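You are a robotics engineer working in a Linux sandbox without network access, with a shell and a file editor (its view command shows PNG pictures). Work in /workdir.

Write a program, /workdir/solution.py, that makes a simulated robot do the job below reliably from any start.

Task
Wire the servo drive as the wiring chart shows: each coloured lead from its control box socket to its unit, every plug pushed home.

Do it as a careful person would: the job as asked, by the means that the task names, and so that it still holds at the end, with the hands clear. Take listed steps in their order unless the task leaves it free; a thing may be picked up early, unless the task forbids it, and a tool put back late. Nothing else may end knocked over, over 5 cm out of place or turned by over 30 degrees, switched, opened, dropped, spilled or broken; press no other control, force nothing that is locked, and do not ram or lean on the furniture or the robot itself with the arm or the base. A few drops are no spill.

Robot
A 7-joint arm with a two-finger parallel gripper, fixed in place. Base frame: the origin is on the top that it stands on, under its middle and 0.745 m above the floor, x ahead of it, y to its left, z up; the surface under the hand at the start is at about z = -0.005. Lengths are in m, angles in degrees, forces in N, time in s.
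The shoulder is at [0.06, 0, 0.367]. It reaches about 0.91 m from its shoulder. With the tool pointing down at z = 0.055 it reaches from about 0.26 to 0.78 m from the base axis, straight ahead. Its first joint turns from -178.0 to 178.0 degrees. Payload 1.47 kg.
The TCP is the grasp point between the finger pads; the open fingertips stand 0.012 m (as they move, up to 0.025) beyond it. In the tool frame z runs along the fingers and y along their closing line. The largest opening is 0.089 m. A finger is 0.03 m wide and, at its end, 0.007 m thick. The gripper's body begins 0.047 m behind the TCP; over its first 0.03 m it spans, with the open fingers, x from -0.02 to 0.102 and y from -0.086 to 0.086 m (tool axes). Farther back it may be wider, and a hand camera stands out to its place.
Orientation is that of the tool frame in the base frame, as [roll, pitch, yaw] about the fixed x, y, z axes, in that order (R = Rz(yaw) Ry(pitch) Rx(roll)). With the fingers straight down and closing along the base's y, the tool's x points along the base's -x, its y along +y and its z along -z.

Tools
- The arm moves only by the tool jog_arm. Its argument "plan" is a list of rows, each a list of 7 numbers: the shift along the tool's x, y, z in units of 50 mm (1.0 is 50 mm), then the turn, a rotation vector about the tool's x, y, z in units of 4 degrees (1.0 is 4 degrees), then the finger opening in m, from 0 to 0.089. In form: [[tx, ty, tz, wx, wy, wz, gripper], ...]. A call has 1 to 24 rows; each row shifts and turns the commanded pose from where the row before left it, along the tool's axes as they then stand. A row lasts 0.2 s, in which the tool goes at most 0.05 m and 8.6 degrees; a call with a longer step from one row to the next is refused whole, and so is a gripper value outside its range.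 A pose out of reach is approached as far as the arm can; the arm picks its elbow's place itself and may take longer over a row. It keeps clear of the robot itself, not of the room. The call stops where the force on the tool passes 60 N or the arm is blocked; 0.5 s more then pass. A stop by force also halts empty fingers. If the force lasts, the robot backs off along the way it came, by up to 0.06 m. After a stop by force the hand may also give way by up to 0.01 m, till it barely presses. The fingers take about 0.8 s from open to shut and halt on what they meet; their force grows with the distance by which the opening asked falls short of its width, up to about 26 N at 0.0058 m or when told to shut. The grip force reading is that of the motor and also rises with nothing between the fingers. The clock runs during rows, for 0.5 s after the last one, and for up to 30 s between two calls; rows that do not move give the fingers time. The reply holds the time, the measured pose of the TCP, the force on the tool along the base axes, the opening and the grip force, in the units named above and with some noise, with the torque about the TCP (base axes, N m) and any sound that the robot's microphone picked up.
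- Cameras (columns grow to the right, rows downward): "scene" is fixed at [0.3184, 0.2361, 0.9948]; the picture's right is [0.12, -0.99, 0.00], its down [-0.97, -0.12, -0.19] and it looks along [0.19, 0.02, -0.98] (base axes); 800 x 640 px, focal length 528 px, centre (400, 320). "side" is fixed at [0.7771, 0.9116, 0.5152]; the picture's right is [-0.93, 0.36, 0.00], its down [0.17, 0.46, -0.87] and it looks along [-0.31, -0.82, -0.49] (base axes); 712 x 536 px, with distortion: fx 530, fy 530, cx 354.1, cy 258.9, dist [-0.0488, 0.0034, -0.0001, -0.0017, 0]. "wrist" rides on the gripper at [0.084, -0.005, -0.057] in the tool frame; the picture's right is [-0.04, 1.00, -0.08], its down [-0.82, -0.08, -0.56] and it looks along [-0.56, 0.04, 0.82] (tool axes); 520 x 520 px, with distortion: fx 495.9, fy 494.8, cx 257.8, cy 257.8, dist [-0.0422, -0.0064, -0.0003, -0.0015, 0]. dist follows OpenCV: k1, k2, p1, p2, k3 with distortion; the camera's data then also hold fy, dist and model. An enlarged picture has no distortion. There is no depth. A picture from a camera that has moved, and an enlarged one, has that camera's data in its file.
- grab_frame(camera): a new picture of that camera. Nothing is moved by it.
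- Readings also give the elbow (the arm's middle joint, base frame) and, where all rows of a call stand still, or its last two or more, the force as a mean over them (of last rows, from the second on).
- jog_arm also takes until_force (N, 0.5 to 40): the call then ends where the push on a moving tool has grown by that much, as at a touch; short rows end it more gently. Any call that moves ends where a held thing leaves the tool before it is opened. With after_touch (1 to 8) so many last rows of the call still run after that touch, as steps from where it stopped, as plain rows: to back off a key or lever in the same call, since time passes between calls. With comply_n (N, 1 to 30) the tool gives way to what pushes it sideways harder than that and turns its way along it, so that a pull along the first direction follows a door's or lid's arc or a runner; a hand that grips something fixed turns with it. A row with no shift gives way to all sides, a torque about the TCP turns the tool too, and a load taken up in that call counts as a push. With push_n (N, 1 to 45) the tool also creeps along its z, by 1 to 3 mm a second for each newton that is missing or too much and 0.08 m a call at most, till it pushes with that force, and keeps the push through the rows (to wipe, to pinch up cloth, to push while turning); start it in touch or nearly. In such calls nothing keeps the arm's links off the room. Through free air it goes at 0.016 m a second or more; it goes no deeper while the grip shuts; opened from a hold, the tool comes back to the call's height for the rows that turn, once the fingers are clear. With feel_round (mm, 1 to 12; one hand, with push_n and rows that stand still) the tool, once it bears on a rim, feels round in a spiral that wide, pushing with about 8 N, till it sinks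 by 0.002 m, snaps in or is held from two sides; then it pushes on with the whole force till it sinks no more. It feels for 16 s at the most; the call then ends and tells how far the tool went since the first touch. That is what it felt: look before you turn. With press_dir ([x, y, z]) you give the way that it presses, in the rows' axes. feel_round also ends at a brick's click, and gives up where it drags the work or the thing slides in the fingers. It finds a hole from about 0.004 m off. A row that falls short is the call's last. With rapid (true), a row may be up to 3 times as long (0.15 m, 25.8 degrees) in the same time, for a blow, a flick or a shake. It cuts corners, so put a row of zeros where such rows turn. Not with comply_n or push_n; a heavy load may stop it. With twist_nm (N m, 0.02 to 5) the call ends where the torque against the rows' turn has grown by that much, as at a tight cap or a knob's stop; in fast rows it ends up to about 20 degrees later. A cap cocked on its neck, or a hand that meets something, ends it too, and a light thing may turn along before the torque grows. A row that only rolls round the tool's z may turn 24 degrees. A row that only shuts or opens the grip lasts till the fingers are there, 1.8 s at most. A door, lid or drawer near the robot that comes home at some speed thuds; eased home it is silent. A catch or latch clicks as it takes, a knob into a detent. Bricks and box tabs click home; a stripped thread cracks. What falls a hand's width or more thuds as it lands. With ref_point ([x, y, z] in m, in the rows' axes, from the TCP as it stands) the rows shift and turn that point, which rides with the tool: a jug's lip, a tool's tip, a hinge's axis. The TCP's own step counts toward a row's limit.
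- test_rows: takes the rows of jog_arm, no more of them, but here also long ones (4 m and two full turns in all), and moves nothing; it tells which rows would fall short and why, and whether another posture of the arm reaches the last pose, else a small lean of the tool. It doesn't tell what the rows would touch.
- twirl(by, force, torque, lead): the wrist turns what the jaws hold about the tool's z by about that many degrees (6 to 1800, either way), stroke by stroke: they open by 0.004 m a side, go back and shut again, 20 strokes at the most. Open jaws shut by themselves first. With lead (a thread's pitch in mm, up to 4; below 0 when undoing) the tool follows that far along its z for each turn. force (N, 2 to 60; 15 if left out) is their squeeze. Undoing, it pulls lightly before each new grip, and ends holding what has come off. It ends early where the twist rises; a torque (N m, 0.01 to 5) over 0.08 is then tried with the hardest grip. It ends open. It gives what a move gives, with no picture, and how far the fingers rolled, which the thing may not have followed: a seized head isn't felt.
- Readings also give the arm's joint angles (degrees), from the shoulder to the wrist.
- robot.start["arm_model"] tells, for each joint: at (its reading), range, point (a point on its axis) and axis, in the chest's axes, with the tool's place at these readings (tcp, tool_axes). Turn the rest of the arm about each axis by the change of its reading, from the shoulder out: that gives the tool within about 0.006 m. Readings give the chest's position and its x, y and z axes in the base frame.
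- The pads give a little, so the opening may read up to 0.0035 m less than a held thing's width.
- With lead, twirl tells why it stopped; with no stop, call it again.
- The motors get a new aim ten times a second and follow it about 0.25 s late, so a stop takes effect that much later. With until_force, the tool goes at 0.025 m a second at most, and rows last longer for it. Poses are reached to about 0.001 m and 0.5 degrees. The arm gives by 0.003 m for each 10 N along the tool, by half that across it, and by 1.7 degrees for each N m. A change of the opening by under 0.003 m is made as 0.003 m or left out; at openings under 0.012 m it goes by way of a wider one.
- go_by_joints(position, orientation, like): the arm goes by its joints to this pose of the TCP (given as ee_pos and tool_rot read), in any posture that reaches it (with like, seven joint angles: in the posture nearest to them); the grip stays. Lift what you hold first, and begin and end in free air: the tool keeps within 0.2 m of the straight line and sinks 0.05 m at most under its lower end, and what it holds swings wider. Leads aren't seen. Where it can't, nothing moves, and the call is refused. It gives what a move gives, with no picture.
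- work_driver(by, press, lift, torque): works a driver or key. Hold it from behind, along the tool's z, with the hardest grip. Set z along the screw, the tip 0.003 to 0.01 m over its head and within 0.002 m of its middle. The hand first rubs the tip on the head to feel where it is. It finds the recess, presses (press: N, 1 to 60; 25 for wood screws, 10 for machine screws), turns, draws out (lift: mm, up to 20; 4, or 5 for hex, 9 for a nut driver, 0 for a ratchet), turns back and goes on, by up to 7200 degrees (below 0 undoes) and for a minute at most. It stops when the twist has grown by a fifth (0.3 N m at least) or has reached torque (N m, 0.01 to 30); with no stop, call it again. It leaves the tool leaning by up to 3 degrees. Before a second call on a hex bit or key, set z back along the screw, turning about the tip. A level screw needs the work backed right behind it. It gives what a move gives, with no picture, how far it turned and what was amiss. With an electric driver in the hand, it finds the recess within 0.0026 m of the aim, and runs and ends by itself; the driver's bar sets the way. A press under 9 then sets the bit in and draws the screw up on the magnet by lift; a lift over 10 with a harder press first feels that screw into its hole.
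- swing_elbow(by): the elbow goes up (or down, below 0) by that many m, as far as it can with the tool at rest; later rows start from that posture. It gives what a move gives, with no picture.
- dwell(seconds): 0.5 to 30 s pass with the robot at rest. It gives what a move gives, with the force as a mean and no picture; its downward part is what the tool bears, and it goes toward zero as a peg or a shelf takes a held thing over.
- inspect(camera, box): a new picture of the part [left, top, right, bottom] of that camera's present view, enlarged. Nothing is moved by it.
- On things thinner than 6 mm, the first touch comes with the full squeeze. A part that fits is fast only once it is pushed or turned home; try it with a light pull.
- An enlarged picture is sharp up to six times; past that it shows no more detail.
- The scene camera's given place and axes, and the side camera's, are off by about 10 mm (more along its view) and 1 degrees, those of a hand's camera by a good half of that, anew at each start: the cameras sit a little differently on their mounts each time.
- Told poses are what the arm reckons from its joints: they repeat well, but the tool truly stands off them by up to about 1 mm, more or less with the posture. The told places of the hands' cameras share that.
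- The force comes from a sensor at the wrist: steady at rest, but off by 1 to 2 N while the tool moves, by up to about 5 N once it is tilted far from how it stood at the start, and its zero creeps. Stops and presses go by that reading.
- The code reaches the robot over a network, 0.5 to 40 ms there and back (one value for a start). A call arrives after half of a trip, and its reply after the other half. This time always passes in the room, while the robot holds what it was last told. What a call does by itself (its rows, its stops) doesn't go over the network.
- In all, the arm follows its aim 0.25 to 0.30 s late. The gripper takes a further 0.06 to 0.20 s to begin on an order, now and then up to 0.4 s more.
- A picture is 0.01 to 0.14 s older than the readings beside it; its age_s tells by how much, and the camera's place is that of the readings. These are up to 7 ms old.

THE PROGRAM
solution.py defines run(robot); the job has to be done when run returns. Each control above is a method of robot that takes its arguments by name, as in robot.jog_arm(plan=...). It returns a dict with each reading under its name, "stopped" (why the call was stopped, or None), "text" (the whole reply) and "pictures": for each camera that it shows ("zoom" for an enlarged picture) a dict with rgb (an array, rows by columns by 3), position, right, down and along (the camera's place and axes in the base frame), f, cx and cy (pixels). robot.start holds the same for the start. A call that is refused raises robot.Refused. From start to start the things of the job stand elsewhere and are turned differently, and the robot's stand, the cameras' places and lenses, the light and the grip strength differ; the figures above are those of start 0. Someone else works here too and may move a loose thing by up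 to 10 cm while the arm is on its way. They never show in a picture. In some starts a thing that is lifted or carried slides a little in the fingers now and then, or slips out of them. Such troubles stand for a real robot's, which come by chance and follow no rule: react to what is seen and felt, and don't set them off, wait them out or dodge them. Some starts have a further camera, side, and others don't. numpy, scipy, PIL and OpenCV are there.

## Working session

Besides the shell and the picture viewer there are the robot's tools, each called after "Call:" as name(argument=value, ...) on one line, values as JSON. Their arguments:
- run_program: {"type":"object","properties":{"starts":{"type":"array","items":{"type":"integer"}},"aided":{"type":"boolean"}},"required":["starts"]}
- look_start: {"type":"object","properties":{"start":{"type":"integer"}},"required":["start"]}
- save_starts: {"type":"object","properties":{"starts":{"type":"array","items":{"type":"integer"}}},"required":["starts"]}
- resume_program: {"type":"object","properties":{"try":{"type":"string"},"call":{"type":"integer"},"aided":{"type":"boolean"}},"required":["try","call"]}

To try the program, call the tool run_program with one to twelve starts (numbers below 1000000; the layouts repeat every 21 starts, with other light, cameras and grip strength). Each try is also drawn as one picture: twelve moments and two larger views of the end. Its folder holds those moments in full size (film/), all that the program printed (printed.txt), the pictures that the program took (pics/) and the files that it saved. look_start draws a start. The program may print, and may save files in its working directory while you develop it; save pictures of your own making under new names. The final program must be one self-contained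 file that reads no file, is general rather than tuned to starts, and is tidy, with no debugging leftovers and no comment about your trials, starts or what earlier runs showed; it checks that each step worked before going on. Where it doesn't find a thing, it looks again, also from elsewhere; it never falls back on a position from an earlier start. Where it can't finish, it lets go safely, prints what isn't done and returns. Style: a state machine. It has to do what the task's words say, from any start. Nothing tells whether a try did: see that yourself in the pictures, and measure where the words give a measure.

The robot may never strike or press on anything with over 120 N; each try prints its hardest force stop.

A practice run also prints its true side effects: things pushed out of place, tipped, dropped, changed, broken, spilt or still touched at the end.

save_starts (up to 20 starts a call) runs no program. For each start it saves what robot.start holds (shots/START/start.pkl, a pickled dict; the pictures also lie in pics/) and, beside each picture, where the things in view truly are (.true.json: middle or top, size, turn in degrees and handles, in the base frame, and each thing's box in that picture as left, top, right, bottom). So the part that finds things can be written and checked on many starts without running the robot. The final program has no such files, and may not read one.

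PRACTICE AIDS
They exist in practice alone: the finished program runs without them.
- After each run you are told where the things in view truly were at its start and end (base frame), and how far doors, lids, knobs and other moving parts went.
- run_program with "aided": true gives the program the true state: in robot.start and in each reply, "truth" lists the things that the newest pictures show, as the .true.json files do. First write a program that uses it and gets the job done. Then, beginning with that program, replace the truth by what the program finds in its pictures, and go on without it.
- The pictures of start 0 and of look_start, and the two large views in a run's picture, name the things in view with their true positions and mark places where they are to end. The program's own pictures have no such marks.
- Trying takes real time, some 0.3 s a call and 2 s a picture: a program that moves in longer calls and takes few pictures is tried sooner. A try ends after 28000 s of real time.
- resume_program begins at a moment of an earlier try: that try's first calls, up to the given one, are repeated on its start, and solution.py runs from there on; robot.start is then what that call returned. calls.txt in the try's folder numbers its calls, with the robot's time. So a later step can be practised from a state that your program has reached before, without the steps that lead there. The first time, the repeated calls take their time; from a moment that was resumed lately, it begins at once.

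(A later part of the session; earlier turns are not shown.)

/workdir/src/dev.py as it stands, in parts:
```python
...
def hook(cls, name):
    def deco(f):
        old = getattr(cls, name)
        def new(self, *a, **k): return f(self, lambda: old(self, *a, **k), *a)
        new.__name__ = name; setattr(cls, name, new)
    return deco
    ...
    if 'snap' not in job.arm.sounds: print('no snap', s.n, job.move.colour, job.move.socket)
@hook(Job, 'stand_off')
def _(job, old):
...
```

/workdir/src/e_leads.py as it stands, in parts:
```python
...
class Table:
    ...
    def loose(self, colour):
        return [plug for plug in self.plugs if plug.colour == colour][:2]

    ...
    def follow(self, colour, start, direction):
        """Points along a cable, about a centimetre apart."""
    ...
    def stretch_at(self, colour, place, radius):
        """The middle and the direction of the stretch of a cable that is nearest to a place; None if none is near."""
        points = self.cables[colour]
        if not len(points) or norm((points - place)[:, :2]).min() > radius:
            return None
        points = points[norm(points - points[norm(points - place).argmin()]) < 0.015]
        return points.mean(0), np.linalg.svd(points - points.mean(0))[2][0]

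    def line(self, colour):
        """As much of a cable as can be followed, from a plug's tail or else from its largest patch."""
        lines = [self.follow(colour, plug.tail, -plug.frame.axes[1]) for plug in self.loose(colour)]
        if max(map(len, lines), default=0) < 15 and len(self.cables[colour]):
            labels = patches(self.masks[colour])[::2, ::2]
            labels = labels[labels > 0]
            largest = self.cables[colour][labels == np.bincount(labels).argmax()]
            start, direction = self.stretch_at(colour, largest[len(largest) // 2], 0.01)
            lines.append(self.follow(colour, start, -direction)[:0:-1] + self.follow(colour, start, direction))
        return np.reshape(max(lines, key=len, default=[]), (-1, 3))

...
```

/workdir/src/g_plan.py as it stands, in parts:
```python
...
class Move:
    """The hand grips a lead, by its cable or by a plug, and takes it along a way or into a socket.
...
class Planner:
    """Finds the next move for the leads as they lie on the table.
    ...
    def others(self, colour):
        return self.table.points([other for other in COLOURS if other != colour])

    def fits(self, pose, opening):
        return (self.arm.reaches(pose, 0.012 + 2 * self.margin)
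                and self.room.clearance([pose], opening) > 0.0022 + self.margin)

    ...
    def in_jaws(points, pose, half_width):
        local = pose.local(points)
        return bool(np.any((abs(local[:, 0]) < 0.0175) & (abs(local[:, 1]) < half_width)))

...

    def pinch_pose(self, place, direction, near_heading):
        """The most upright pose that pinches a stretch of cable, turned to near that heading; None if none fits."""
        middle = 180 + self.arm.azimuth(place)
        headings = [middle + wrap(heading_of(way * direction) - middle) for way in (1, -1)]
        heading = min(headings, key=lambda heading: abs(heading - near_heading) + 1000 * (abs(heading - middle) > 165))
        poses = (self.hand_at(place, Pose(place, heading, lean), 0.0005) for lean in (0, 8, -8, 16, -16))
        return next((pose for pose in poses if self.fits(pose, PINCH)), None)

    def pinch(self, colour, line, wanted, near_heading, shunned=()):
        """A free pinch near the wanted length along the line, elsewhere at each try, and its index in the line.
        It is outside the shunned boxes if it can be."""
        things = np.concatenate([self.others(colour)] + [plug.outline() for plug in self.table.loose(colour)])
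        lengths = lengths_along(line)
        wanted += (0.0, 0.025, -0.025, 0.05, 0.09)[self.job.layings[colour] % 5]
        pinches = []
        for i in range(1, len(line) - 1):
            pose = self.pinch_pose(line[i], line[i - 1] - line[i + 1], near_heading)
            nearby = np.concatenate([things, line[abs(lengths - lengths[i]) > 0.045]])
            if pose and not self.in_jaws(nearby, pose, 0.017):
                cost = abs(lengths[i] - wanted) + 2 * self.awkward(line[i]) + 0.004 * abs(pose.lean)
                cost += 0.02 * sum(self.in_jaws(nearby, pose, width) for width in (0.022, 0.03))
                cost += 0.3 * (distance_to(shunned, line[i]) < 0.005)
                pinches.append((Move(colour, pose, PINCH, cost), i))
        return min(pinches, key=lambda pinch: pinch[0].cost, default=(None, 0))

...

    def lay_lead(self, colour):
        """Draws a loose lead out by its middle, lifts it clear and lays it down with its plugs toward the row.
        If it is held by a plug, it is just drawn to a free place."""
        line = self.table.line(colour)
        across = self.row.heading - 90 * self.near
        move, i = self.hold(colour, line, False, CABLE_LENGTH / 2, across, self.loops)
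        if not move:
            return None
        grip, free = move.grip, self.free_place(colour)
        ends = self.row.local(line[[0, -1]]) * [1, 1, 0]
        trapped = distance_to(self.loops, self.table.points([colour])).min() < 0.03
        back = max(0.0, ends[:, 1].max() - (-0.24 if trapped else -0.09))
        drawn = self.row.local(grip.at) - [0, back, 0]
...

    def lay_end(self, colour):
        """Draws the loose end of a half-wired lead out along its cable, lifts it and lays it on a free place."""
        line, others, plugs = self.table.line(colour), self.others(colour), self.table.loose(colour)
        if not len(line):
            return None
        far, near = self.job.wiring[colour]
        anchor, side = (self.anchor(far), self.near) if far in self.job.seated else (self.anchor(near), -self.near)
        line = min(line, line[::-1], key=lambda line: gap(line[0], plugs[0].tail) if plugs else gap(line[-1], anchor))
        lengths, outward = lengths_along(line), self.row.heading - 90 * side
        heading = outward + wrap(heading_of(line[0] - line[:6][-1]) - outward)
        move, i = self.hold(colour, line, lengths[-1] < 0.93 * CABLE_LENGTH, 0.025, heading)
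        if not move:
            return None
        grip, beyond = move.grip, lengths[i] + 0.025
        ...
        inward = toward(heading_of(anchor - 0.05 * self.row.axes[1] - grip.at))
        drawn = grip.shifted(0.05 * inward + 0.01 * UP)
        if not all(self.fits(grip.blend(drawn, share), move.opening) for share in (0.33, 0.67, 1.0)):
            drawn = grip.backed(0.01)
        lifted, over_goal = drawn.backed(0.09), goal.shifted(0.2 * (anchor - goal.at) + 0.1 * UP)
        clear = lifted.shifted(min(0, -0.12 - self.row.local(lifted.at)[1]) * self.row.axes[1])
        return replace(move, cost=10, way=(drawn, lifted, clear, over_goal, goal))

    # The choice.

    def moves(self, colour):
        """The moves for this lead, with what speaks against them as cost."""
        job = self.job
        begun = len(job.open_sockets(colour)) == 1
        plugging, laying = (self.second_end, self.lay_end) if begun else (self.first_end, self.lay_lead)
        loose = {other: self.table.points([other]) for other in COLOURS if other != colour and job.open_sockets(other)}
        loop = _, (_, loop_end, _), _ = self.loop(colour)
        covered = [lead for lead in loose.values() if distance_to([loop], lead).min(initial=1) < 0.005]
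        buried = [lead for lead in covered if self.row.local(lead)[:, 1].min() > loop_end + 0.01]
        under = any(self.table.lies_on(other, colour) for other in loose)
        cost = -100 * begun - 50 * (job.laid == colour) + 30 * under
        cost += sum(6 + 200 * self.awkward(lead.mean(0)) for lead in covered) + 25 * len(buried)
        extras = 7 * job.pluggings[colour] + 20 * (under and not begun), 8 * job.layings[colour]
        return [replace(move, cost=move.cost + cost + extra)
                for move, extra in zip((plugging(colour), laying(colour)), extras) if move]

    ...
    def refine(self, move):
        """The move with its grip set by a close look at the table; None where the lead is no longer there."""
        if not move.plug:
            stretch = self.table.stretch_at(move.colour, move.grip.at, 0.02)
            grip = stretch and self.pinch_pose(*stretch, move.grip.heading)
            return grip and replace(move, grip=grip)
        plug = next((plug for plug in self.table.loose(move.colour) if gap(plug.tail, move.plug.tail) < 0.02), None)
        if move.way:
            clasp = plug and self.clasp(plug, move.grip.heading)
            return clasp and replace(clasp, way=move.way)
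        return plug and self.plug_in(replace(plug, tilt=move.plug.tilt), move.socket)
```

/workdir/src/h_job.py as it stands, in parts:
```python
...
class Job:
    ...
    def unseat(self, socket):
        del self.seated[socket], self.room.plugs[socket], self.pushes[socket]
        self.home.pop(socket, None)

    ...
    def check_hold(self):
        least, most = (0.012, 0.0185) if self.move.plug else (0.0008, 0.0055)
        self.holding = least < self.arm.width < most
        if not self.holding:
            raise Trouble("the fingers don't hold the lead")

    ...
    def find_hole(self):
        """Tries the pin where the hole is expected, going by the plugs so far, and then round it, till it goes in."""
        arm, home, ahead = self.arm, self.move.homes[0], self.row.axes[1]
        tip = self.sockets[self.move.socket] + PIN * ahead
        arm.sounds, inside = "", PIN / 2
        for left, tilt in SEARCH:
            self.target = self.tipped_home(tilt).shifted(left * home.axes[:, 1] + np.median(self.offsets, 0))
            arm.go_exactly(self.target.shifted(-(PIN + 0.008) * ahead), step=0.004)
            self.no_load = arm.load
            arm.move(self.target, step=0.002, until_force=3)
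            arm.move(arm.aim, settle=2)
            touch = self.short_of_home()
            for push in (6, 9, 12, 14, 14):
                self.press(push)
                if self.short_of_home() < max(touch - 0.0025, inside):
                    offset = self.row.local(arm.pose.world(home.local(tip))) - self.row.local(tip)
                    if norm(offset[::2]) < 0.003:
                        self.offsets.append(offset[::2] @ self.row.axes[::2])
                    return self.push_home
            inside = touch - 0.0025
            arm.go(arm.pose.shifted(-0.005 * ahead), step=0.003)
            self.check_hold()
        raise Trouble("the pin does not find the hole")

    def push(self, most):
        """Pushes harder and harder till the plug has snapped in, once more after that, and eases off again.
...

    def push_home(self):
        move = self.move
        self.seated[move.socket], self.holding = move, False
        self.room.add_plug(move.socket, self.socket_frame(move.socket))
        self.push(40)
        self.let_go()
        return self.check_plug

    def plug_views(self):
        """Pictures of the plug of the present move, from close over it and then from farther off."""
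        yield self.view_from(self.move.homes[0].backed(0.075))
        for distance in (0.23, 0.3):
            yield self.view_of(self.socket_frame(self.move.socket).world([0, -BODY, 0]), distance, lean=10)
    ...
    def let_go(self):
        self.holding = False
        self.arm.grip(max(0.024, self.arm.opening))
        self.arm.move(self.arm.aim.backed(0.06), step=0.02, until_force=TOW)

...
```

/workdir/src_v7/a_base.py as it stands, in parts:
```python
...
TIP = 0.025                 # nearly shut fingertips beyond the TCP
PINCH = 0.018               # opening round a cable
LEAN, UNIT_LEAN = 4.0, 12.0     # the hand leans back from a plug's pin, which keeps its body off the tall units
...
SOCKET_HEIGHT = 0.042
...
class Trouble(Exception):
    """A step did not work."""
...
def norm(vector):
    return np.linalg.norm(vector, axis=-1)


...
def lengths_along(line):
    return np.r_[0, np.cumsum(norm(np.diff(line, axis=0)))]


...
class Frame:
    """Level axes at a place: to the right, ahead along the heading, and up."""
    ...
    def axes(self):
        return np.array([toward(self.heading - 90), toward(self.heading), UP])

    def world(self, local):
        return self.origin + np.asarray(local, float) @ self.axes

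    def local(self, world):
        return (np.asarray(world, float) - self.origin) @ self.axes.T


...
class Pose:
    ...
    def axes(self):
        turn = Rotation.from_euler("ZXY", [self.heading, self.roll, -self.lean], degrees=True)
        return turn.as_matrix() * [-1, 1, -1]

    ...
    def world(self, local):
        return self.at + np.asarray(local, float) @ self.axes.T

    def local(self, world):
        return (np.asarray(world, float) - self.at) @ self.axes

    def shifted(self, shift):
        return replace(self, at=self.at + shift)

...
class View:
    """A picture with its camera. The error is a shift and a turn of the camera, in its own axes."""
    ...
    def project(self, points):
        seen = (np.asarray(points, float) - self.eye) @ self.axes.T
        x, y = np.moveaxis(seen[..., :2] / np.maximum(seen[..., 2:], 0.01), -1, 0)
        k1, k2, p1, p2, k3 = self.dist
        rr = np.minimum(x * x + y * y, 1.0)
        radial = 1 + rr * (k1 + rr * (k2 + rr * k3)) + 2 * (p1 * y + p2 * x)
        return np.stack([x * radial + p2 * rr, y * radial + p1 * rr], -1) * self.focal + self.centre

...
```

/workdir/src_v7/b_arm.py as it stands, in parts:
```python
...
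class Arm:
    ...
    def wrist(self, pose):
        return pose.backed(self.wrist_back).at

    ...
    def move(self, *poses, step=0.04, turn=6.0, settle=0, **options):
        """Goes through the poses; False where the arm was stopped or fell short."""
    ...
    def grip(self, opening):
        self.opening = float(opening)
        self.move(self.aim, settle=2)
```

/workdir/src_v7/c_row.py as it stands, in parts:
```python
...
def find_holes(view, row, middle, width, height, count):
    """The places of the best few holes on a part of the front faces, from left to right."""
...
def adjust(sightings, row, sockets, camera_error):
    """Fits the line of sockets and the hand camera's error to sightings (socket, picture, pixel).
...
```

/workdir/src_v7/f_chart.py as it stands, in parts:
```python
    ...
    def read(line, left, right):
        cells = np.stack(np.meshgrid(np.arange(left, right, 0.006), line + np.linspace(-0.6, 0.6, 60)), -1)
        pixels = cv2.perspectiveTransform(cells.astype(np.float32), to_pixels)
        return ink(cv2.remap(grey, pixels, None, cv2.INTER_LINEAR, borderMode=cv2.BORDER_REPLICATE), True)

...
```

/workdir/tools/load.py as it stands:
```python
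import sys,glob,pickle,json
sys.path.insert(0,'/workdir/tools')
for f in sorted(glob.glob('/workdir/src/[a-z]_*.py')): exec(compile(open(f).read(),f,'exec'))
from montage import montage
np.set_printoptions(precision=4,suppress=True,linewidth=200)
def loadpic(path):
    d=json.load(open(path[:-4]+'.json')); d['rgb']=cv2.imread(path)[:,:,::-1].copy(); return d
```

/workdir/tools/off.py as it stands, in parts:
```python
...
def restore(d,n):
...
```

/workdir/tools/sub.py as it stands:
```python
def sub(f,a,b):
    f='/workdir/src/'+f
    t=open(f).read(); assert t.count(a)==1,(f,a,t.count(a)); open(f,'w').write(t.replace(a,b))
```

```bash
cd /workdir && ls runs/038_start81/pics | head -40 | tr '\n' ' '; cat > /tmp/t3.py <<'E'
exec(open('/workdir/tools/off.py').read())
import os
d=sys.argv[1]
job,table,K=restore(d,10000)
allt={}
for kk in K.values():
    for t in kk.get('truth',[]): allt[t['name']]=t
P={min(job.sockets,key=lambda s:norm(job.sockets[s]-t['centre'])):np.array(t['centre']) for n,t in allt.items() if 'plug' in n}
pics=[loadpic(f) for f in sorted(glob.glob(f'/workdir/runs/{d}/pics/*wrist.png'))]
names=sorted(glob.glob(f'/workdir/runs/{d}/pics/*wrist.png'))
S=[]
for k,pic in enumerate(pics[2:16]):
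    v=View(pic,job.arm.camera_error)
    nums,across,width,h=((0,1,2,3),0,.165,.03) if k<8 else ((4,5),-.227,.19,.016) if k<11 else ((6,7),.227,.19,.016)
    holes=find_holes(v,job.row,job.row.world([across,0,SOCKET_HEIGHT]),width,h,len(nums))
    if len(holes)==len(nums): S+=[(k,n,pic,v.project(x)) for n,x in zip(nums,holes)]
    print(k,names[k+2][-14:],pic.get('age_s'),[(v.project(x)-v.project(job.sockets[n])).round(1) for n,x in zip(nums,holes)])
for out in [None]+list(range(14)):
    row,so,err,m=adjust([s[1:] for s in S if s[0]!=out],job.row,job.sockets,job.arm.camera_error)
    print(out,(err*1000).round(1),np.array([(Frame(so[s],row.heading).local(p)*1000) for s,p in P.items()]).mean(0).round(1),m.mean().round(2),m.max().round(2))
E
python /tmp/t3.py 038_start81
```

```text
000_scene.json 000_scene.png 000_side.json 000_side.png 000_wrist.json 000_wrist.png 001_scene.json 001_scene.png 007_wrist.json 007_wrist.png 009_wrist.json 009_wrist.png 011_wrist.json 011_wrist.png 014_wrist.json 014_wrist.png 016_wrist.json 016_wrist.png 018_wrist.json 018_wrist.png 021_wrist.json 021_wrist.png 023_wrist.json 023_wrist.png 026_wrist.json 026_wrist.png 031_wrist.json 031_wrist.png 033_wrist.json 033_wrist.png 036_wrist.json 036_wrist.png 040_wrist.json 040_wrist.png 042_wrist.json 042_wrist.png 044_wrist.json 044_wrist.png 048_wrist.json 048_wrist.png 0 /009_wrist.png 0.099 [array([-0.1,  0.3]), array([-0.1,  0.2]), array([0. , 0.3]), array([0.1, 0.2])]
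1 /011_wrist.png 0.079 [array([0.9, 0. ]), array([ 0.9, -0.1]), array([ 1. , -0.1]), array([ 1.1, -0.2])]
2 /014_wrist.png 0.108 [array([0.4, 0. ]), array([0.4, 0. ]), array([ 0.5, -0. ]), array([ 0.5, -0.1])]
3 /016_wrist.png 0.1 [array([ 0.7, -0.3]), array([ 0.4, -0.3]), array([ 0.3, -0.2]), array([ 0.2, -0.1])]
4 /018_wrist.png 0.091 [array([-1.8,  0.4]), array([-1.6,  0.7]), array([-1.5,  1. ]), array([-1.5,  1.3])]
5 /021_wrist.png 0.089 [array([ 0.4, -1.3]), array([ 0.4, -1.2]), array([ 0.1, -1.5]), array([-0.2, -1.5])]
6 /023_wrist.png 0.099 [array([-0.8,  0.7]), array([-1. ,  0.8]), array([-1. ,  0.8]), array([-1. ,  0.9])]
7 /026_wrist.png 0.097 [array([-0. ,  0.9]), array([0. , 0.8]), array([0. , 0.7]), array([0.1, 0.5])]
8 /031_wrist.png 0.098 [array([-0.5,  0.8]), array([-0.8,  0.8])]
9 /033_wrist.png 0.077 [array([ 0.4, -0.6]), array([ 0.4, -0.7])]
10 /036_wrist.png 0.097 [array([ 0.3, -0.9]), array([ 0.7, -1. ])]
11 /040_wrist.png 0.079 [array([-0.2, -0.6]), array([-0.6, -0.6])]
12 /042_wrist.png 0.091 [array([0.1, 0.1]), array([ 0.6, -0.4])]
13 /044_wrist.png 0.107 [array([ 0.2, -0.6]), array([ 0.2, -0.7])]
None [ 2.6  0.3  0.2 -0.6 13.7  0.3] [  2.5 -12.4  -1.6] 0.89 2.0
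0 [ 2.6  0.3  0.2 -0.6 13.7  0.3] [  2.5 -12.4  -1.6] 0.95 2.04
1 [ 3.6  0.1  0.2 -0.2 17.3  0.2] [  2.4 -12.4  -1.6] 0.81 1.89
2 [ 1.7  0.3  2.6 -0.5 10.1 -0.2] [  2.3 -12.4  -1.6] 0.92 1.91
3 [ 1.9  0.5 -1.9 -1.6 10.5  2. ] [  2.6 -12.4  -1.6] 0.89 1.99
4 [ 1.6 -0.7  0.  -0.3 13.7  0.2] [  1.5 -11.9  -0.8] 0.67 1.35
5 [ 2.9  0.2  0.6 -0.5 13.6  0.5] [  2.7 -12.8  -1.3] 0.78 1.49
6 [ 2.8  1.7  0.  -0.6 13.1  0.2] [  3.  -13.   -2.9] 0.71 1.6
7 [ 2.9  0.5 -0.4 -0.8 13.8  0.2] [  2.7 -12.   -2. ] 0.91 1.81
8 [ 2.6  0.2  0.2 -0.5 13.7  0.4] [  2.4 -12.5  -1.5] 0.84 2.04
9 [ 2.6  0.4  0.2 -1.1 13.4  0.1] [  2.5 -12.4  -1.6] 0.9 2.03
10 [ 2.8  0.1  0.2  0.2 14.2 -0. ] [  2.5 -12.3  -1.7] 0.86 1.93
11 [ 2.5  0.1  0.  -0.  13.2  0.3] [  2.7 -12.3  -1.7] 0.91 1.96
12 [ 2.6  0.3  0.1 -0.7 13.6  0.1] [  2.4 -12.3  -1.6] 0.91 2.02
13 [ 2.6  0.4  0.2 -1.2 13.4  0.4] [  2.4 -12.5  -1.6] 0.91 1.99
```

```bash
cd /workdir && cat > /tmp/t4.py <<'E'
import glob,re,numpy as np
rows=[]
for f in sorted(glob.glob('/workdir/runs/0[23]*/trace.txt')):
    L=open(f).read().split('\n')
    for i,l in enumerate(L):
        if l.startswith('INSERT'):
            A=[]
            for m in L[i+1:]:
                A.append([float(x) for x in m.replace('[',' ').replace(']',' ').split()])
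                if ']]' in m: break
            A=np.array(A)
            if A[0,0]!=6: continue
            k=np.where(A[:,0]==6)[0][-1]; B=A[k:]
            n=np.argmax(B[:,0]==16)
            rows.append((f.split('/')[3],l.split()[1],int(l.split()[3]),k,B[0,2],B[n-1,2],n,-B[n-1,5],B[-1,2],-B[:,5].min(),'snap' in l))
print(len(rows))
import collections
print(collections.Counter(r[6] for r in rows))
print(np.percentile([r[4] for r in rows],[0,5,25,50,75,95,100]))
print(np.percentile([r[8]-r[4] for r in rows if r[10]],[0,5,25,50,75,95,100]))
for r in rows:
    if r[4]>-6.5 or not r[10] or r[3]: print(r)
E
python /tmp/t4.py | sed 's/np.float64//g;s/np.int64//g' | cut -c1-150; grep -A10 "^INSERT 235" runs/038_start81/trace.txt;  grep -A12 "^INSERT 363" runs/038_start81/trace.txt
```

```text
434
Counter({(3): 197, (2): 109, (4): 79, (1): 43, (5): 6})
[-14.  -11.2 -10.1  -9.3  -8.3  -5.6   3.2]
[ 4.3   6.41  8.85  9.6  10.1  11.09 16.  ]
('020_start19', '121', 6, (15), (-11.8), (-5.6), (5), (7.0), (-0.3), (35.3), True)
('020_start19', '195', 3, (15), (-10.0), (-8.6), (2), (5.5), (-0.4), (22.7), True)
('020_start19', '248', 1, (5), (-11.7), (-8.3), (4), (8.7), (-3.2), (37.8), False)
('020_start19', '344', 5, (20), (-10.1), (-9.1), (2), (5.9), (-0.8), (26.7), True)
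('020_start19', '542', 0, (50), (-7.6), (-7.6), (1), (4.2), (0.0), (34.2), False)
('020_start19', '772', 4, (45), (-12.3), (-8.7), (5), (7.4), (-0.5), (36.9), True)
('020_start19', '861', 7, (10), (-10.4), (-8.8), (2), (5.7), (-0.6), (36.0), True)
('020_start19', '909', 2, (5), (-10.2), (-9.0), (2), (5.8), (-0.3), (25.6), True)
('020_start27', '183', 1, (50), (-7.0), (-5.9), (4), (11.1), (5.8), (38.7), False)
('020_start27', '304', 5, (20), (-5.2), (-5.2), (1), (3.0), (3.4), (16.8), True)
('020_start27', '395', 0, (15), (-8.6), (-6.0), (2), (2.8), (6.4), (19.0), True)
('020_start27', '482', 4, (20), (-9.7), (-7.5), (2), (4.8), (5.9), (39.7), False)
('020_start27', '636', 6, (50), (-3.8), (-3.8), (1), (4.4), (7.6), (10.3), False)
('020_start27', '675', 6, (0), (-6.4), (-4.8), (2), (4.7), (0.5), (12.5), True)
('020_start27', '823', 3, (50), (-5.8), (-5.8), (1), (4.3), (7.0), (36.8), False)
('020_start27', '1032', 7, (10), (-7.0), (-7.0), (1), (3.3), (6.6), (36.1), False)
('020_start27', '1105', 2, (5), (-8.8), (-5.7), (2), (4.3), (7.2), (24.2), True)
('020_start39', '121', 6, (20), (-9.8), (-8.7), (2), (4.2), (-0.2), (17.6), True)
('020_start39', '194', 3, (15), (-8.9), (-8.9), (1), (3.5), (-0.3), (20.2), True)
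('020_start39', '264', 1, (15), (-9.6), (-8.1), (2), (4.8), (0.2), (18.0), True)
('020_start39', '345', 5, (20), (-11.3), (-5.9), (4), (6.6), (-0.2), (32.5), True)
('020_start39', '529', 7, (45), (-9.2), (-7.8), (2), (4.5), (0.3), (21.1), True)
('020_start39', '689', 2, (55), (-8.3), (-5.1), (3), (6.5), (0.4), (19.2), True)
('020_start39', '762', 0, (0), (-9.8), (-7.2), (4), (9.0), (-5.9), (38.2), False)
('020_start39', '857', 4, (15), (-8.5), (-8.5), (1), (4.1), (-0.1), (23.2), True)
('021_start19', '99', 6, (5), (-11.5), (-4.9), (4), (5.0), (0.0), (34.5), True)
('021_start19', '177', 3, (15), (-9.9), (-5.5), (3), (5.6), (0.2), (31.1), True)
('021_start19', '253', 1, (15), (-10.7), (-8.3), (3), (8.2), (-0.1), (35.2), True)
('021_start19', '326', 5, (15), (-10.2), (-8.7), (2), (6.0), (-0.5), (37.9), True)
('021_start19', '452', 0, (15), (-10.9), (-6.4), (3), (4.8), (-0.4), (35.2), True)
('021_start19', '499', 4, (5), (-10.7), (-8.8), (2), (5.1), (-0.8), (21.4), True)
('021_start19', '574', 7, (0), (-11.3), (-8.6), (3), (5.7), (-3.3), (36.4), False)
('021_start19', '653', 2, (5), (-11.6), (-8.8), (3), (6.2), (-5.7), (37.5), False)
('021_start27', '151', 1, (30), (-8.1), (-6.6), (4), (10.4), (4.6), (41.1), False)
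('021_start27', '302', 5, (20), (-6.8), (-6.8), (1), (4.7), (6.1), (24.2), False)
('021_start27', '594', 0, (30), (-7.9), (-6.1), (5), (12.1), (6.4), (33.5), False)
('021_start27', '739', 6, (25), (-10.4), (-8.3), (2), (3.4), (6.5), (17.0), False)
('021_start27', '996', 7, (20), (-8.6), (-7.3), (2), (5.0), (6.5), (18.2), False)
('021_start27', '1175', 2, (5), (-9.7), (-7.3), (2), (4.2), (5.7), (16.7), True)
('021_start27', '1327', 4, (20), (-7.5), (-5.8), (2), (5.5), (6.1), (25.9), False)
('021_start39', '147', 6, (15), (-9.8), (-7.7), (2), (4.3), (-0.4), (30.2), True)
('021_start39', '225', 3, (20), (-8.2), (-5.9), (2), (3.5), (0.6), (18.9), True)
('021_start39', '328', 7, (15), (-10.1), (-7.7), (3), (5.9), (-4.6), (35.9), False)
('021_start39', '461', 2, (30), (-5.4), (-5.4), (1), (3.7), (-2.3), (37.5), False)
('021_start39', '566', 1, (20), (-7.9), (-7.9), (1), (3.9), (0.8), (23.2), True)
('021_start39', '646', 5, (15), (-8.8), (-7.9), (2), (6.3), (0.6), (39.8), True)
('021_start39', '785', 4, (15), (-8.5), (-6.4), (2), (5.9), (-1.7), (37.6), False)
('023_start27', '131', 1, (25), (-7.9), (-5.6), (2), (3.9), (0.3), (23.3), False)
('023_start27', '271', 5, (15), (-10.6), (-7.7), (3), (6.8), (3.5), (17.0), False)
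('024_start48', '100', 1, (5), (-11.4), (-6.7), (5), (5.4), (-0.5), (34.5), True)
('024_start48', '197', 5, (15), (-9.9), (-8.2), (2), (5.7), (-6.3), (39.0), False)
('024_start48', '318', 0, (15), (-10.6), (-8.0), (3), (8.2), (-0.7), (31.9), True)
('024_start48', '369', 4, (5), (-11.9), (-7.1), (4), (8.0), (-3.3), (39.0), False)
('024_start48', '473', 6, (15), (-12.7), (-8.6), (5), (7.7), (-5.1), (35.8), False)
('024_start48', '547', 3, (5), (-9.7), (-8.1), (3), (7.6), (-0.1), (26.3), True)
('024_start48', '649', 7, (0), (-11.3), (-6.5), (4), (7.1), (-1.5), (34.9), False)
('024_start48', '747', 2, (15), (-9.3), (-7.6), (3), (8.8), (-0.1), (30.6), True)
('024_start6', '87', 1, (0), (-10.5), (-6.7), (4), (9.6), (-5.8), (38.3), False)
('024_start6', '212', 5, (15), (-10.1), (-8.3), (2), (5.8), (-3.6), (38.6), False)
('024_start6', '327', 0, (15), (-9.8), (-9.8), (1), (3.0), (-1.1), (30.1), True)
('024_start6', '400', 4, (15), (-9.5), (-9.5), (1), (3.0), (-1.3), (39.4), True)
('024_start6', '476', 6, (15), (-12.6), (-9.0), (4), (9.0), (-7.9), (37.2), False)
('024_start6', '549', 3, (5), (-9.5), (-9.5), (1), (3.3), (-0.9), (25.9), True)
('024_start6', '723', 2, (15), (-10.0), (-8.8), (2), (5.3), (-0.5), (35.8), True)
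('025_start109', '307', 0, (5), (-8.4), (-4.9), (3), (6.7), (1.7), (28.2), True)
('025_start110', '83', 6, (0), (-5.5), (-5.5), (1), (2.0), (4.5), (18.0), True)
('025_start110', '116', 3, (0), (-5.1), (-5.1), (1), (2.5), (0.8), (14.5), True)
('025_start110', '152', 7, (0), (-4.4), (-4.4), (1), (2.0), (5.0), (18.4), True)
('025_start110', '222', 1, (0), (-3.4), (-3.4), (1), (3.6), (1.8), (15.6), True)
('025_start110', '259', 5, (0), (-4.6), (-4.6), (1), (2.0), (3.7), (18.4), True)
('025_start113', '232', 6, (0), (-5.5), (-5.5), (1), (2.2), (0.5), (18.1), True)
('025_start115', '452', 6, (15), (-6.2), (-5.4), (2), (5.1), (3.6), (31.7), True)
('026_start116', '237', 0, (0), (-5.2), (-5.2), (1), (2.5), (1.4), (19.2), True)
('026_start116', '308', 6, (0), (-5.6), (-5.6), (1), (3.0), (0.4), (15.7), True)
('026_start122', '110', 5, (0), (-5.6), (-5.6), (1), (3.3), (-0.2), (16.9), True)
('026_start122', '204', 4, (0), (-6.3), (-4.5), (2), (4.4), (0.1), (17.1), True)
('026_start122', '394', 2, (0), (-4.7), (-4.7), (1), (2.9), (0.3), (12.7), True)
('026_start123', '219', 7, (10), (-4.4), (-4.4), (1), (2.4), (0.8), (13.4), True)
('026_start123', '251', 2, (0), (-5.5), (-5.5), (1), (2.2), (-0.2), (15.9), True)
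('026_start123', '371', 5, (0), (-6.4), (-6.4), (1), (1.6), (0.5), (23.8), True)
('027_start46', '262', 0, (0), (-5.5), (-5.5), (1), (4.0), (0.4), (19.4), True)
('027_start54', '283', 4, (10), (-6.8), (-6.8), (1), (3.7), (1.4), (29.6), False)
('027_start60', '357', 2, (15), (-8.2), (-5.0), (2), (3.4), (1.4), (19.1), True)
('027_start62', '225', 2, (10), (-9.8), (-6.8), (3), (6.7), (0.9), (34.9), True)
('029_start1014', '804', 2, (10), (-8.1), (-7.8), (2), (5.4), (-5.8), (37.7), False)
('038_start1009', '435', 0, (0), (-3.8), (-3.8), (1), (4.2), (5.3), (24.7), True)
('038_start27', '395', 6, (0), (-5.3), (-5.3), (1), (3.4), (1.4), (15.7), True)
('038_start69', '341', 7, (0), (3.2), (3.2), (1), (0.4), (7.8), (34.4), False)
('038_start81', '141', 3, (5), (-7.3), (-5.3), (2), (4.3), (3.1), (27.2), True)
('038_start81', '235', 7, (0), (-5.1), (-5.1), (1), (2.7), (6.1), (19.6), True)
('038_start81', '287', 2, (5), (-8.3), (-3.5), (3), (3.8), (3.0), (20.1), True)
('038_start81', '363', 1, (5), (-9.4), (-7.5), (2), (4.6), (3.8), (34.0), True)
('038_start81', '427', 5, (0), (-6.2), (-6.1), (2), (7.2), (4.9), (16.1), True)
('038_start81', '529', 4, (0), (-4.7), (-4.7), (1), (3.0), (5.1), (10.0), True)
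('038_start90', '81', 1, (0), (-5.6), (-5.6), (1), (2.9), (-0.2), (13.6), True)
('038_start90', '225', 4, (0), (-4.9), (-4.9), (1), (3.7), (-0.6), (17.3), True)
('038_start90', '403', 2, (0), (-6.2), (-5.0), (2), (4.6), (-0.6), (14.4), True)
('038_start90', '471', 6, (0), (-6.2), (-5.4), (2), (3.9), (-0.9), (17.3), True)
('038_start90', '509', 3, (0), (-5.1), (-5.1), (1), (2.7), (0.2), (14.6), True)
INSERT 235 green 7 roll -25 first [-1.  -5.1 -0.4] end [ 1.9  6.1 -3.2 -1.6  0.1] max 19.6 snap
[[  6.    -1.    -5.1   -0.4    0.2   -2.7    0.    -0.11  -0.05  -0.4    0.    16.4 ]
 [ 16.     0.9   -5.4   -1.5   -1.2   -9.5    1.2   -0.03   0.02  -1.5   -0.4   16.4 ]
 [ 20.     1.6    1.3   -2.9    4.1   -8.1   -3.1    0.05   0.06  -1.7   -0.5   16.  ]
 [ 24.     2.     4.8   -3.2   -1.8  -12.9    1.    -0.     0.01  -1.6    0.1   16.  ]
 [ 28.     2.     5.7   -3.1   -5.5  -19.6    2.9    0.13   0.05  -1.9    0.    16.  ]
 [  2.     1.9    6.1   -3.2    1.6   -1.3   -1.2    0.02   0.04  -1.7    0.1   16.  ]
 [  0.     1.9    6.1   -3.2    0.5   -1.1    0.1   -0.03   0.02  -1.6    0.1   16.  ]]
  236 jog_arm {'plan': 3} 467.4 [0.3904, -0.6433, 0.0551] [-154.8, 9.4, -176.1] F [0.4, -0.1, 0.4] g 0.024 q [-37, 66, -31, 79, 61, 21, 80] []
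  237 jog_arm {'plan': 4, 'until_force': 5.0} 470.4 [0.3797, -0.6191, 0.1087] [-154.8, 9.4, -176.1] F [0.4, 0.3, 0.6] g 0.024 q [-33, 56, -34, 91, 60, 21, 78] []
STATE check_plug green 7
INSERT 363 blue 1 roll 0 first [  0.7 -10.7  -0.1] end [ 2.2  3.8 -3.4 -0.4 -0.3] max 34.0 snap
[[  6.     0.7  -10.7   -0.1    0.2   -4.3    1.     0.03  -0.     0.1    0.1   16.  ]
 [  9.     1.   -10.8   -0.6    0.4   -7.2    0.     0.06   0.02   0.3   -0.2   16.  ]
 [ 12.     1.3  -10.6   -1.2   -0.5  -11.2    2.4    0.04   0.02   0.6    0.    16.  ]
 [ 14.     1.3  -10.5   -1.1   -0.1  -12.2    1.7    0.04   0.02   0.5   -0.1   16.  ]
 [ 14.     1.3  -10.5   -1.2    0.4  -13.6    1.6    0.07   0.03   0.9   -0.1   16.  ]
 [  6.     0.8   -9.4   -0.6    1.    -2.6   -1.1   -0.03   0.    -0.4   -0.3   16.  ]
 [  9.     1.6   -7.5   -0.9    1.7   -4.6   -0.9   -0.07   0.    -0.5   -0.4   16.  ]
 [ 16.     1.8   -5.3   -1.     0.5   -9.2    1.4   -0.02  -0.01  -0.7   -0.6   16.  ]
 [ 20.     1.8   -3.9   -1.2   -0.8  -14.7    5.    -0.05  -0.    -1.    -0.7   16.  ]
 [ 24.     1.9   -3.6   -1.4   -0.9  -20.7    5.8    0.03   0.02  -1.5   -1.    16.  ]
 [ 28.     2.2   -3.3   -1.6   -0.4  -25.2    4.3   -0.05   0.01  -1.8   -1.1   16.  ]
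 [ 32.     2.1   -3.    -2.    -1.8  -29.4    4.9    0.     0.01  -2.4   -1.2   16.  ]
```

```bash
cd /workdir && cp -r src src_v8 && cat > /tmp/e1.py <<'E'
exec(open('/workdir/tools/sub.py').read())
sub('h_job.py','''        self.push(40)
        self.let_go()
        return self.check_plug
''','''        self.push(40)
        if "snap" not in self.arm.sounds and self.moves_aside():
            self.unseat(move.socket)
            self.check_hold()
            raise Trouble("the pin is not in the hole")
        self.let_go()
        return self.check_plug
''')
sub('h_job.py','''    def push_home(self):
''','''    def moves_aside(self):
        """Whether the held plug goes a little to the side without resisting."""
        arm, here = self.arm, self.arm.aim
        free = arm.move(here.shifted(0.008 * self.row.axes[0]), step=0.001, until_force=3)
        arm.move(here, step=0.002)
        return free

    def push_home(self):
''')
sub('h_job.py','if norm(offset[::2]) < 0.003:','if norm(offset[::2]) < 0.0045:')
sub('e_leads.py','''            start, direction = self.stretch_at(colour, largest[len(largest) // 2], 0.01)
            lines.append(self.follow(colour, start, -direction)[:0:-1] + self.follow(colour, start, direction))
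''','''            lines.append(self.line_near(colour, largest[len(largest) // 2]))
''')
sub('e_leads.py','''    def line(self, colour):
''','''    def line_near(self, colour, place):
        """A cable as far as it can be followed both ways from where it is nearest to a place."""
        start, direction = self.stretch_at(colour, place, np.inf)
        return np.array(self.follow(colour, start, -direction)[:0:-1] + self.follow(colour, start, direction))

    def line(self, colour):
''')
sub('g_plan.py','''    def lay_lead(self, colour):
''','''    def lay_lead(self, colour, line):
''')
sub('g_plan.py','''        line = self.table.line(colour)
        across =''','''        across =''')
sub('g_plan.py','''    def lay_end(self, colour):
''','''    def lay_end(self, colour, line):
''')
sub('g_plan.py','''        line, others, plugs = self.table.line(colour), self.others(colour), self.table.loose(colour)
        if not len(line):
            return None
''','''        others, plugs = self.others(colour), self.table.loose(colour)
''')
sub('g_plan.py','''    # The choice.

''','''    def laying(self, colour, lay):
        """The move that lays a lead out by its longest stretch, or else by the one that lies most in the open."""
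        table = self.table
        if not len(table.cables[colour]):
            return None
        return lay(colour, table.line(colour)) or lay(colour, table.line_near(colour, self.row.world([0, -0.3, 0])))

    # The choice.

''')
sub('g_plan.py','''        plugging, laying = (self.second_end''','''        plugging, lay = (self.second_end''')
sub('g_plan.py','''zip((plugging(colour), laying(colour)), extras)''','''zip((plugging(colour), self.laying(colour, lay)), extras)''')
E
python /tmp/e1.py && tools/build.sh && cat > /tmp/t1.py <<'E'
exec(open('/workdir/tools/off.py').read())
for n in (366,478,488,497,516,538,551,573,582,591,601):
    job,table,K=restore('038_start69',n); t=table(); P=Planner(job,t,0.0015)
    out=[]
    for l in (1,2,3,4):
        job.layings['green']=l
        m=P.laying('green',P.lay_lead)
        out.append(m and (job.row.local(m.grip.at)[:2].round(3),round(m.grip.heading-job.row.heading),bool(m.plug)))
    print(n,out)
E
python /tmp/t1.py
```

```text
366 [(array([ 0.229, -0.083]), 48, False), (array([ 0.229, -0.083]), 48, False), (array([ 0.229, -0.083]), 48, False), (array([ 0.229, -0.083]), 48, False)]
478 [(array([ 0.213, -0.066]), 26, False), (array([ 0.213, -0.066]), 26, False), (array([ 0.213, -0.066]), 26, False), (array([ 0.213, -0.066]), 26, False)]
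488 [(array([ 0.216, -0.072]), 32, False), (array([ 0.216, -0.072]), 32, False), (array([ 0.216, -0.072]), 32, False), (array([ 0.216, -0.072]), 32, False)]
497 [(array([ 0.215, -0.062]), 5, False), (array([ 0.215, -0.062]), 5, False), (array([ 0.215, -0.062]), 5, False), (array([ 0.215, -0.062]), 5, False)]
516 [(array([ 0.216, -0.065]), 9, False), (array([ 0.216, -0.065]), 9, False), (array([ 0.216, -0.065]), 9, False), (array([ 0.216, -0.065]), 9, False)]
538 [(array([ 0.274, -0.063]), 63, True), (array([ 0.274, -0.063]), 63, True), (array([ 0.274, -0.063]), 63, True), (array([ 0.274, -0.063]), 63, True)]
551 [(array([ 0.232, -0.084]), 50, False), (array([ 0.232, -0.084]), 50, False), (array([ 0.232, -0.084]), 50, False), (array([ 0.232, -0.084]), 50, False)]
573 [(array([ 0.232, -0.084]), 51, False), (array([ 0.232, -0.084]), 51, False), (array([ 0.232, -0.084]), 51, False), (array([ 0.232, -0.084]), 51, False)]
582 [(array([ 0.232, -0.084]), 51, False), (array([ 0.232, -0.084]), 51, False), (array([ 0.232, -0.084]), 51, False), (array([ 0.232, -0.084]), 51, False)]
591 [(array([ 0.23 , -0.082]), 48, False), (array([ 0.23 , -0.082]), 48, False), (array([ 0.23 , -0.082]), 48, False), (array([ 0.23 , -0.082]), 48, False)]
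601 [(array([ 0.232, -0.084]), 50, False), (array([ 0.232, -0.084]), 50, False), (array([ 0.232, -0.084]), 50, False), (array([ 0.232, -0.084]), 50, False)]
```

```bash
cd /workdir && cat > /tmp/e2.py <<'E'
exec(open('/workdir/tools/sub.py').read())
sub('g_plan.py','''    def pinch_pose(self, place, direction, near_heading):''','''    def pinch_pose(self, place, direction, near_heading, opening):''')
sub('g_plan.py','''if self.fits(pose, PINCH)), None)''','''if self.fits(pose, opening)), None)''')
sub('g_plan.py','''        It is outside the shunned boxes if it can be."""''','''        It is outside the shunned boxes if it can be. After every other trouble the fingers are opened wider."""''')
sub('g_plan.py','''        lengths = lengths_along(line)
        wanted +=''','''        lengths, opening = lengths_along(line), PINCHES[self.job.troubles % 2]
        wanted +=''')
sub('g_plan.py','''line[i - 1] - line[i + 1], near_heading)''','''line[i - 1] - line[i + 1], near_heading, opening)''')
sub('g_plan.py','''            if pose and not self.in_jaws(nearby, pose, 0.017):''','''            if pose and not self.in_jaws(nearby, pose, 0.017) and not self.in_jaws(things, pose, opening / 2 + 0.008):''')
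sub('g_plan.py','''Move(colour, pose, PINCH, cost)''','''Move(colour, pose, opening, cost)''')
sub('g_plan.py','''self.pinch_pose(*stretch, move.grip.heading)''','''self.pinch_pose(*stretch, move.grip.heading, move.opening)''')
sub('a_base.py','''PINCH = 0.018               # opening round a cable''','''PINCHES = 0.018, 0.03       # openings round a cable''')
E
python /tmp/e2.py && grep -n PINCH src/*.py && cat >> /tmp/devx.py <<'E'
E
python - <<'E'
s=open('/workdir/src/dev.py').read()
s=s.replace("@hook(Job, 'stand_off')","""@hook(Job, 'moves_aside')
def _(job, old):
    r = old(); print('aside', job.robot.n, r); return r
@hook(Job, 'stand_off')""")
open('/workdir/src/dev.py','w').write(s)
E
tools/build.sh && cat >> solution.py <<'E'
@hook(Job, 'push')
def _(job, old, most):
    old()
    if 'snap' in job.arm.sounds and most == 40: job.moves_aside()
E
python -m py_compile solution.py
```

```text
src/a_base.py:25:PINCHES = 0.018, 0.03       # openings round a cable
src/g_plan.py:150:        lengths, opening = lengths_along(line), PINCHES[self.job.troubles % 2]
```

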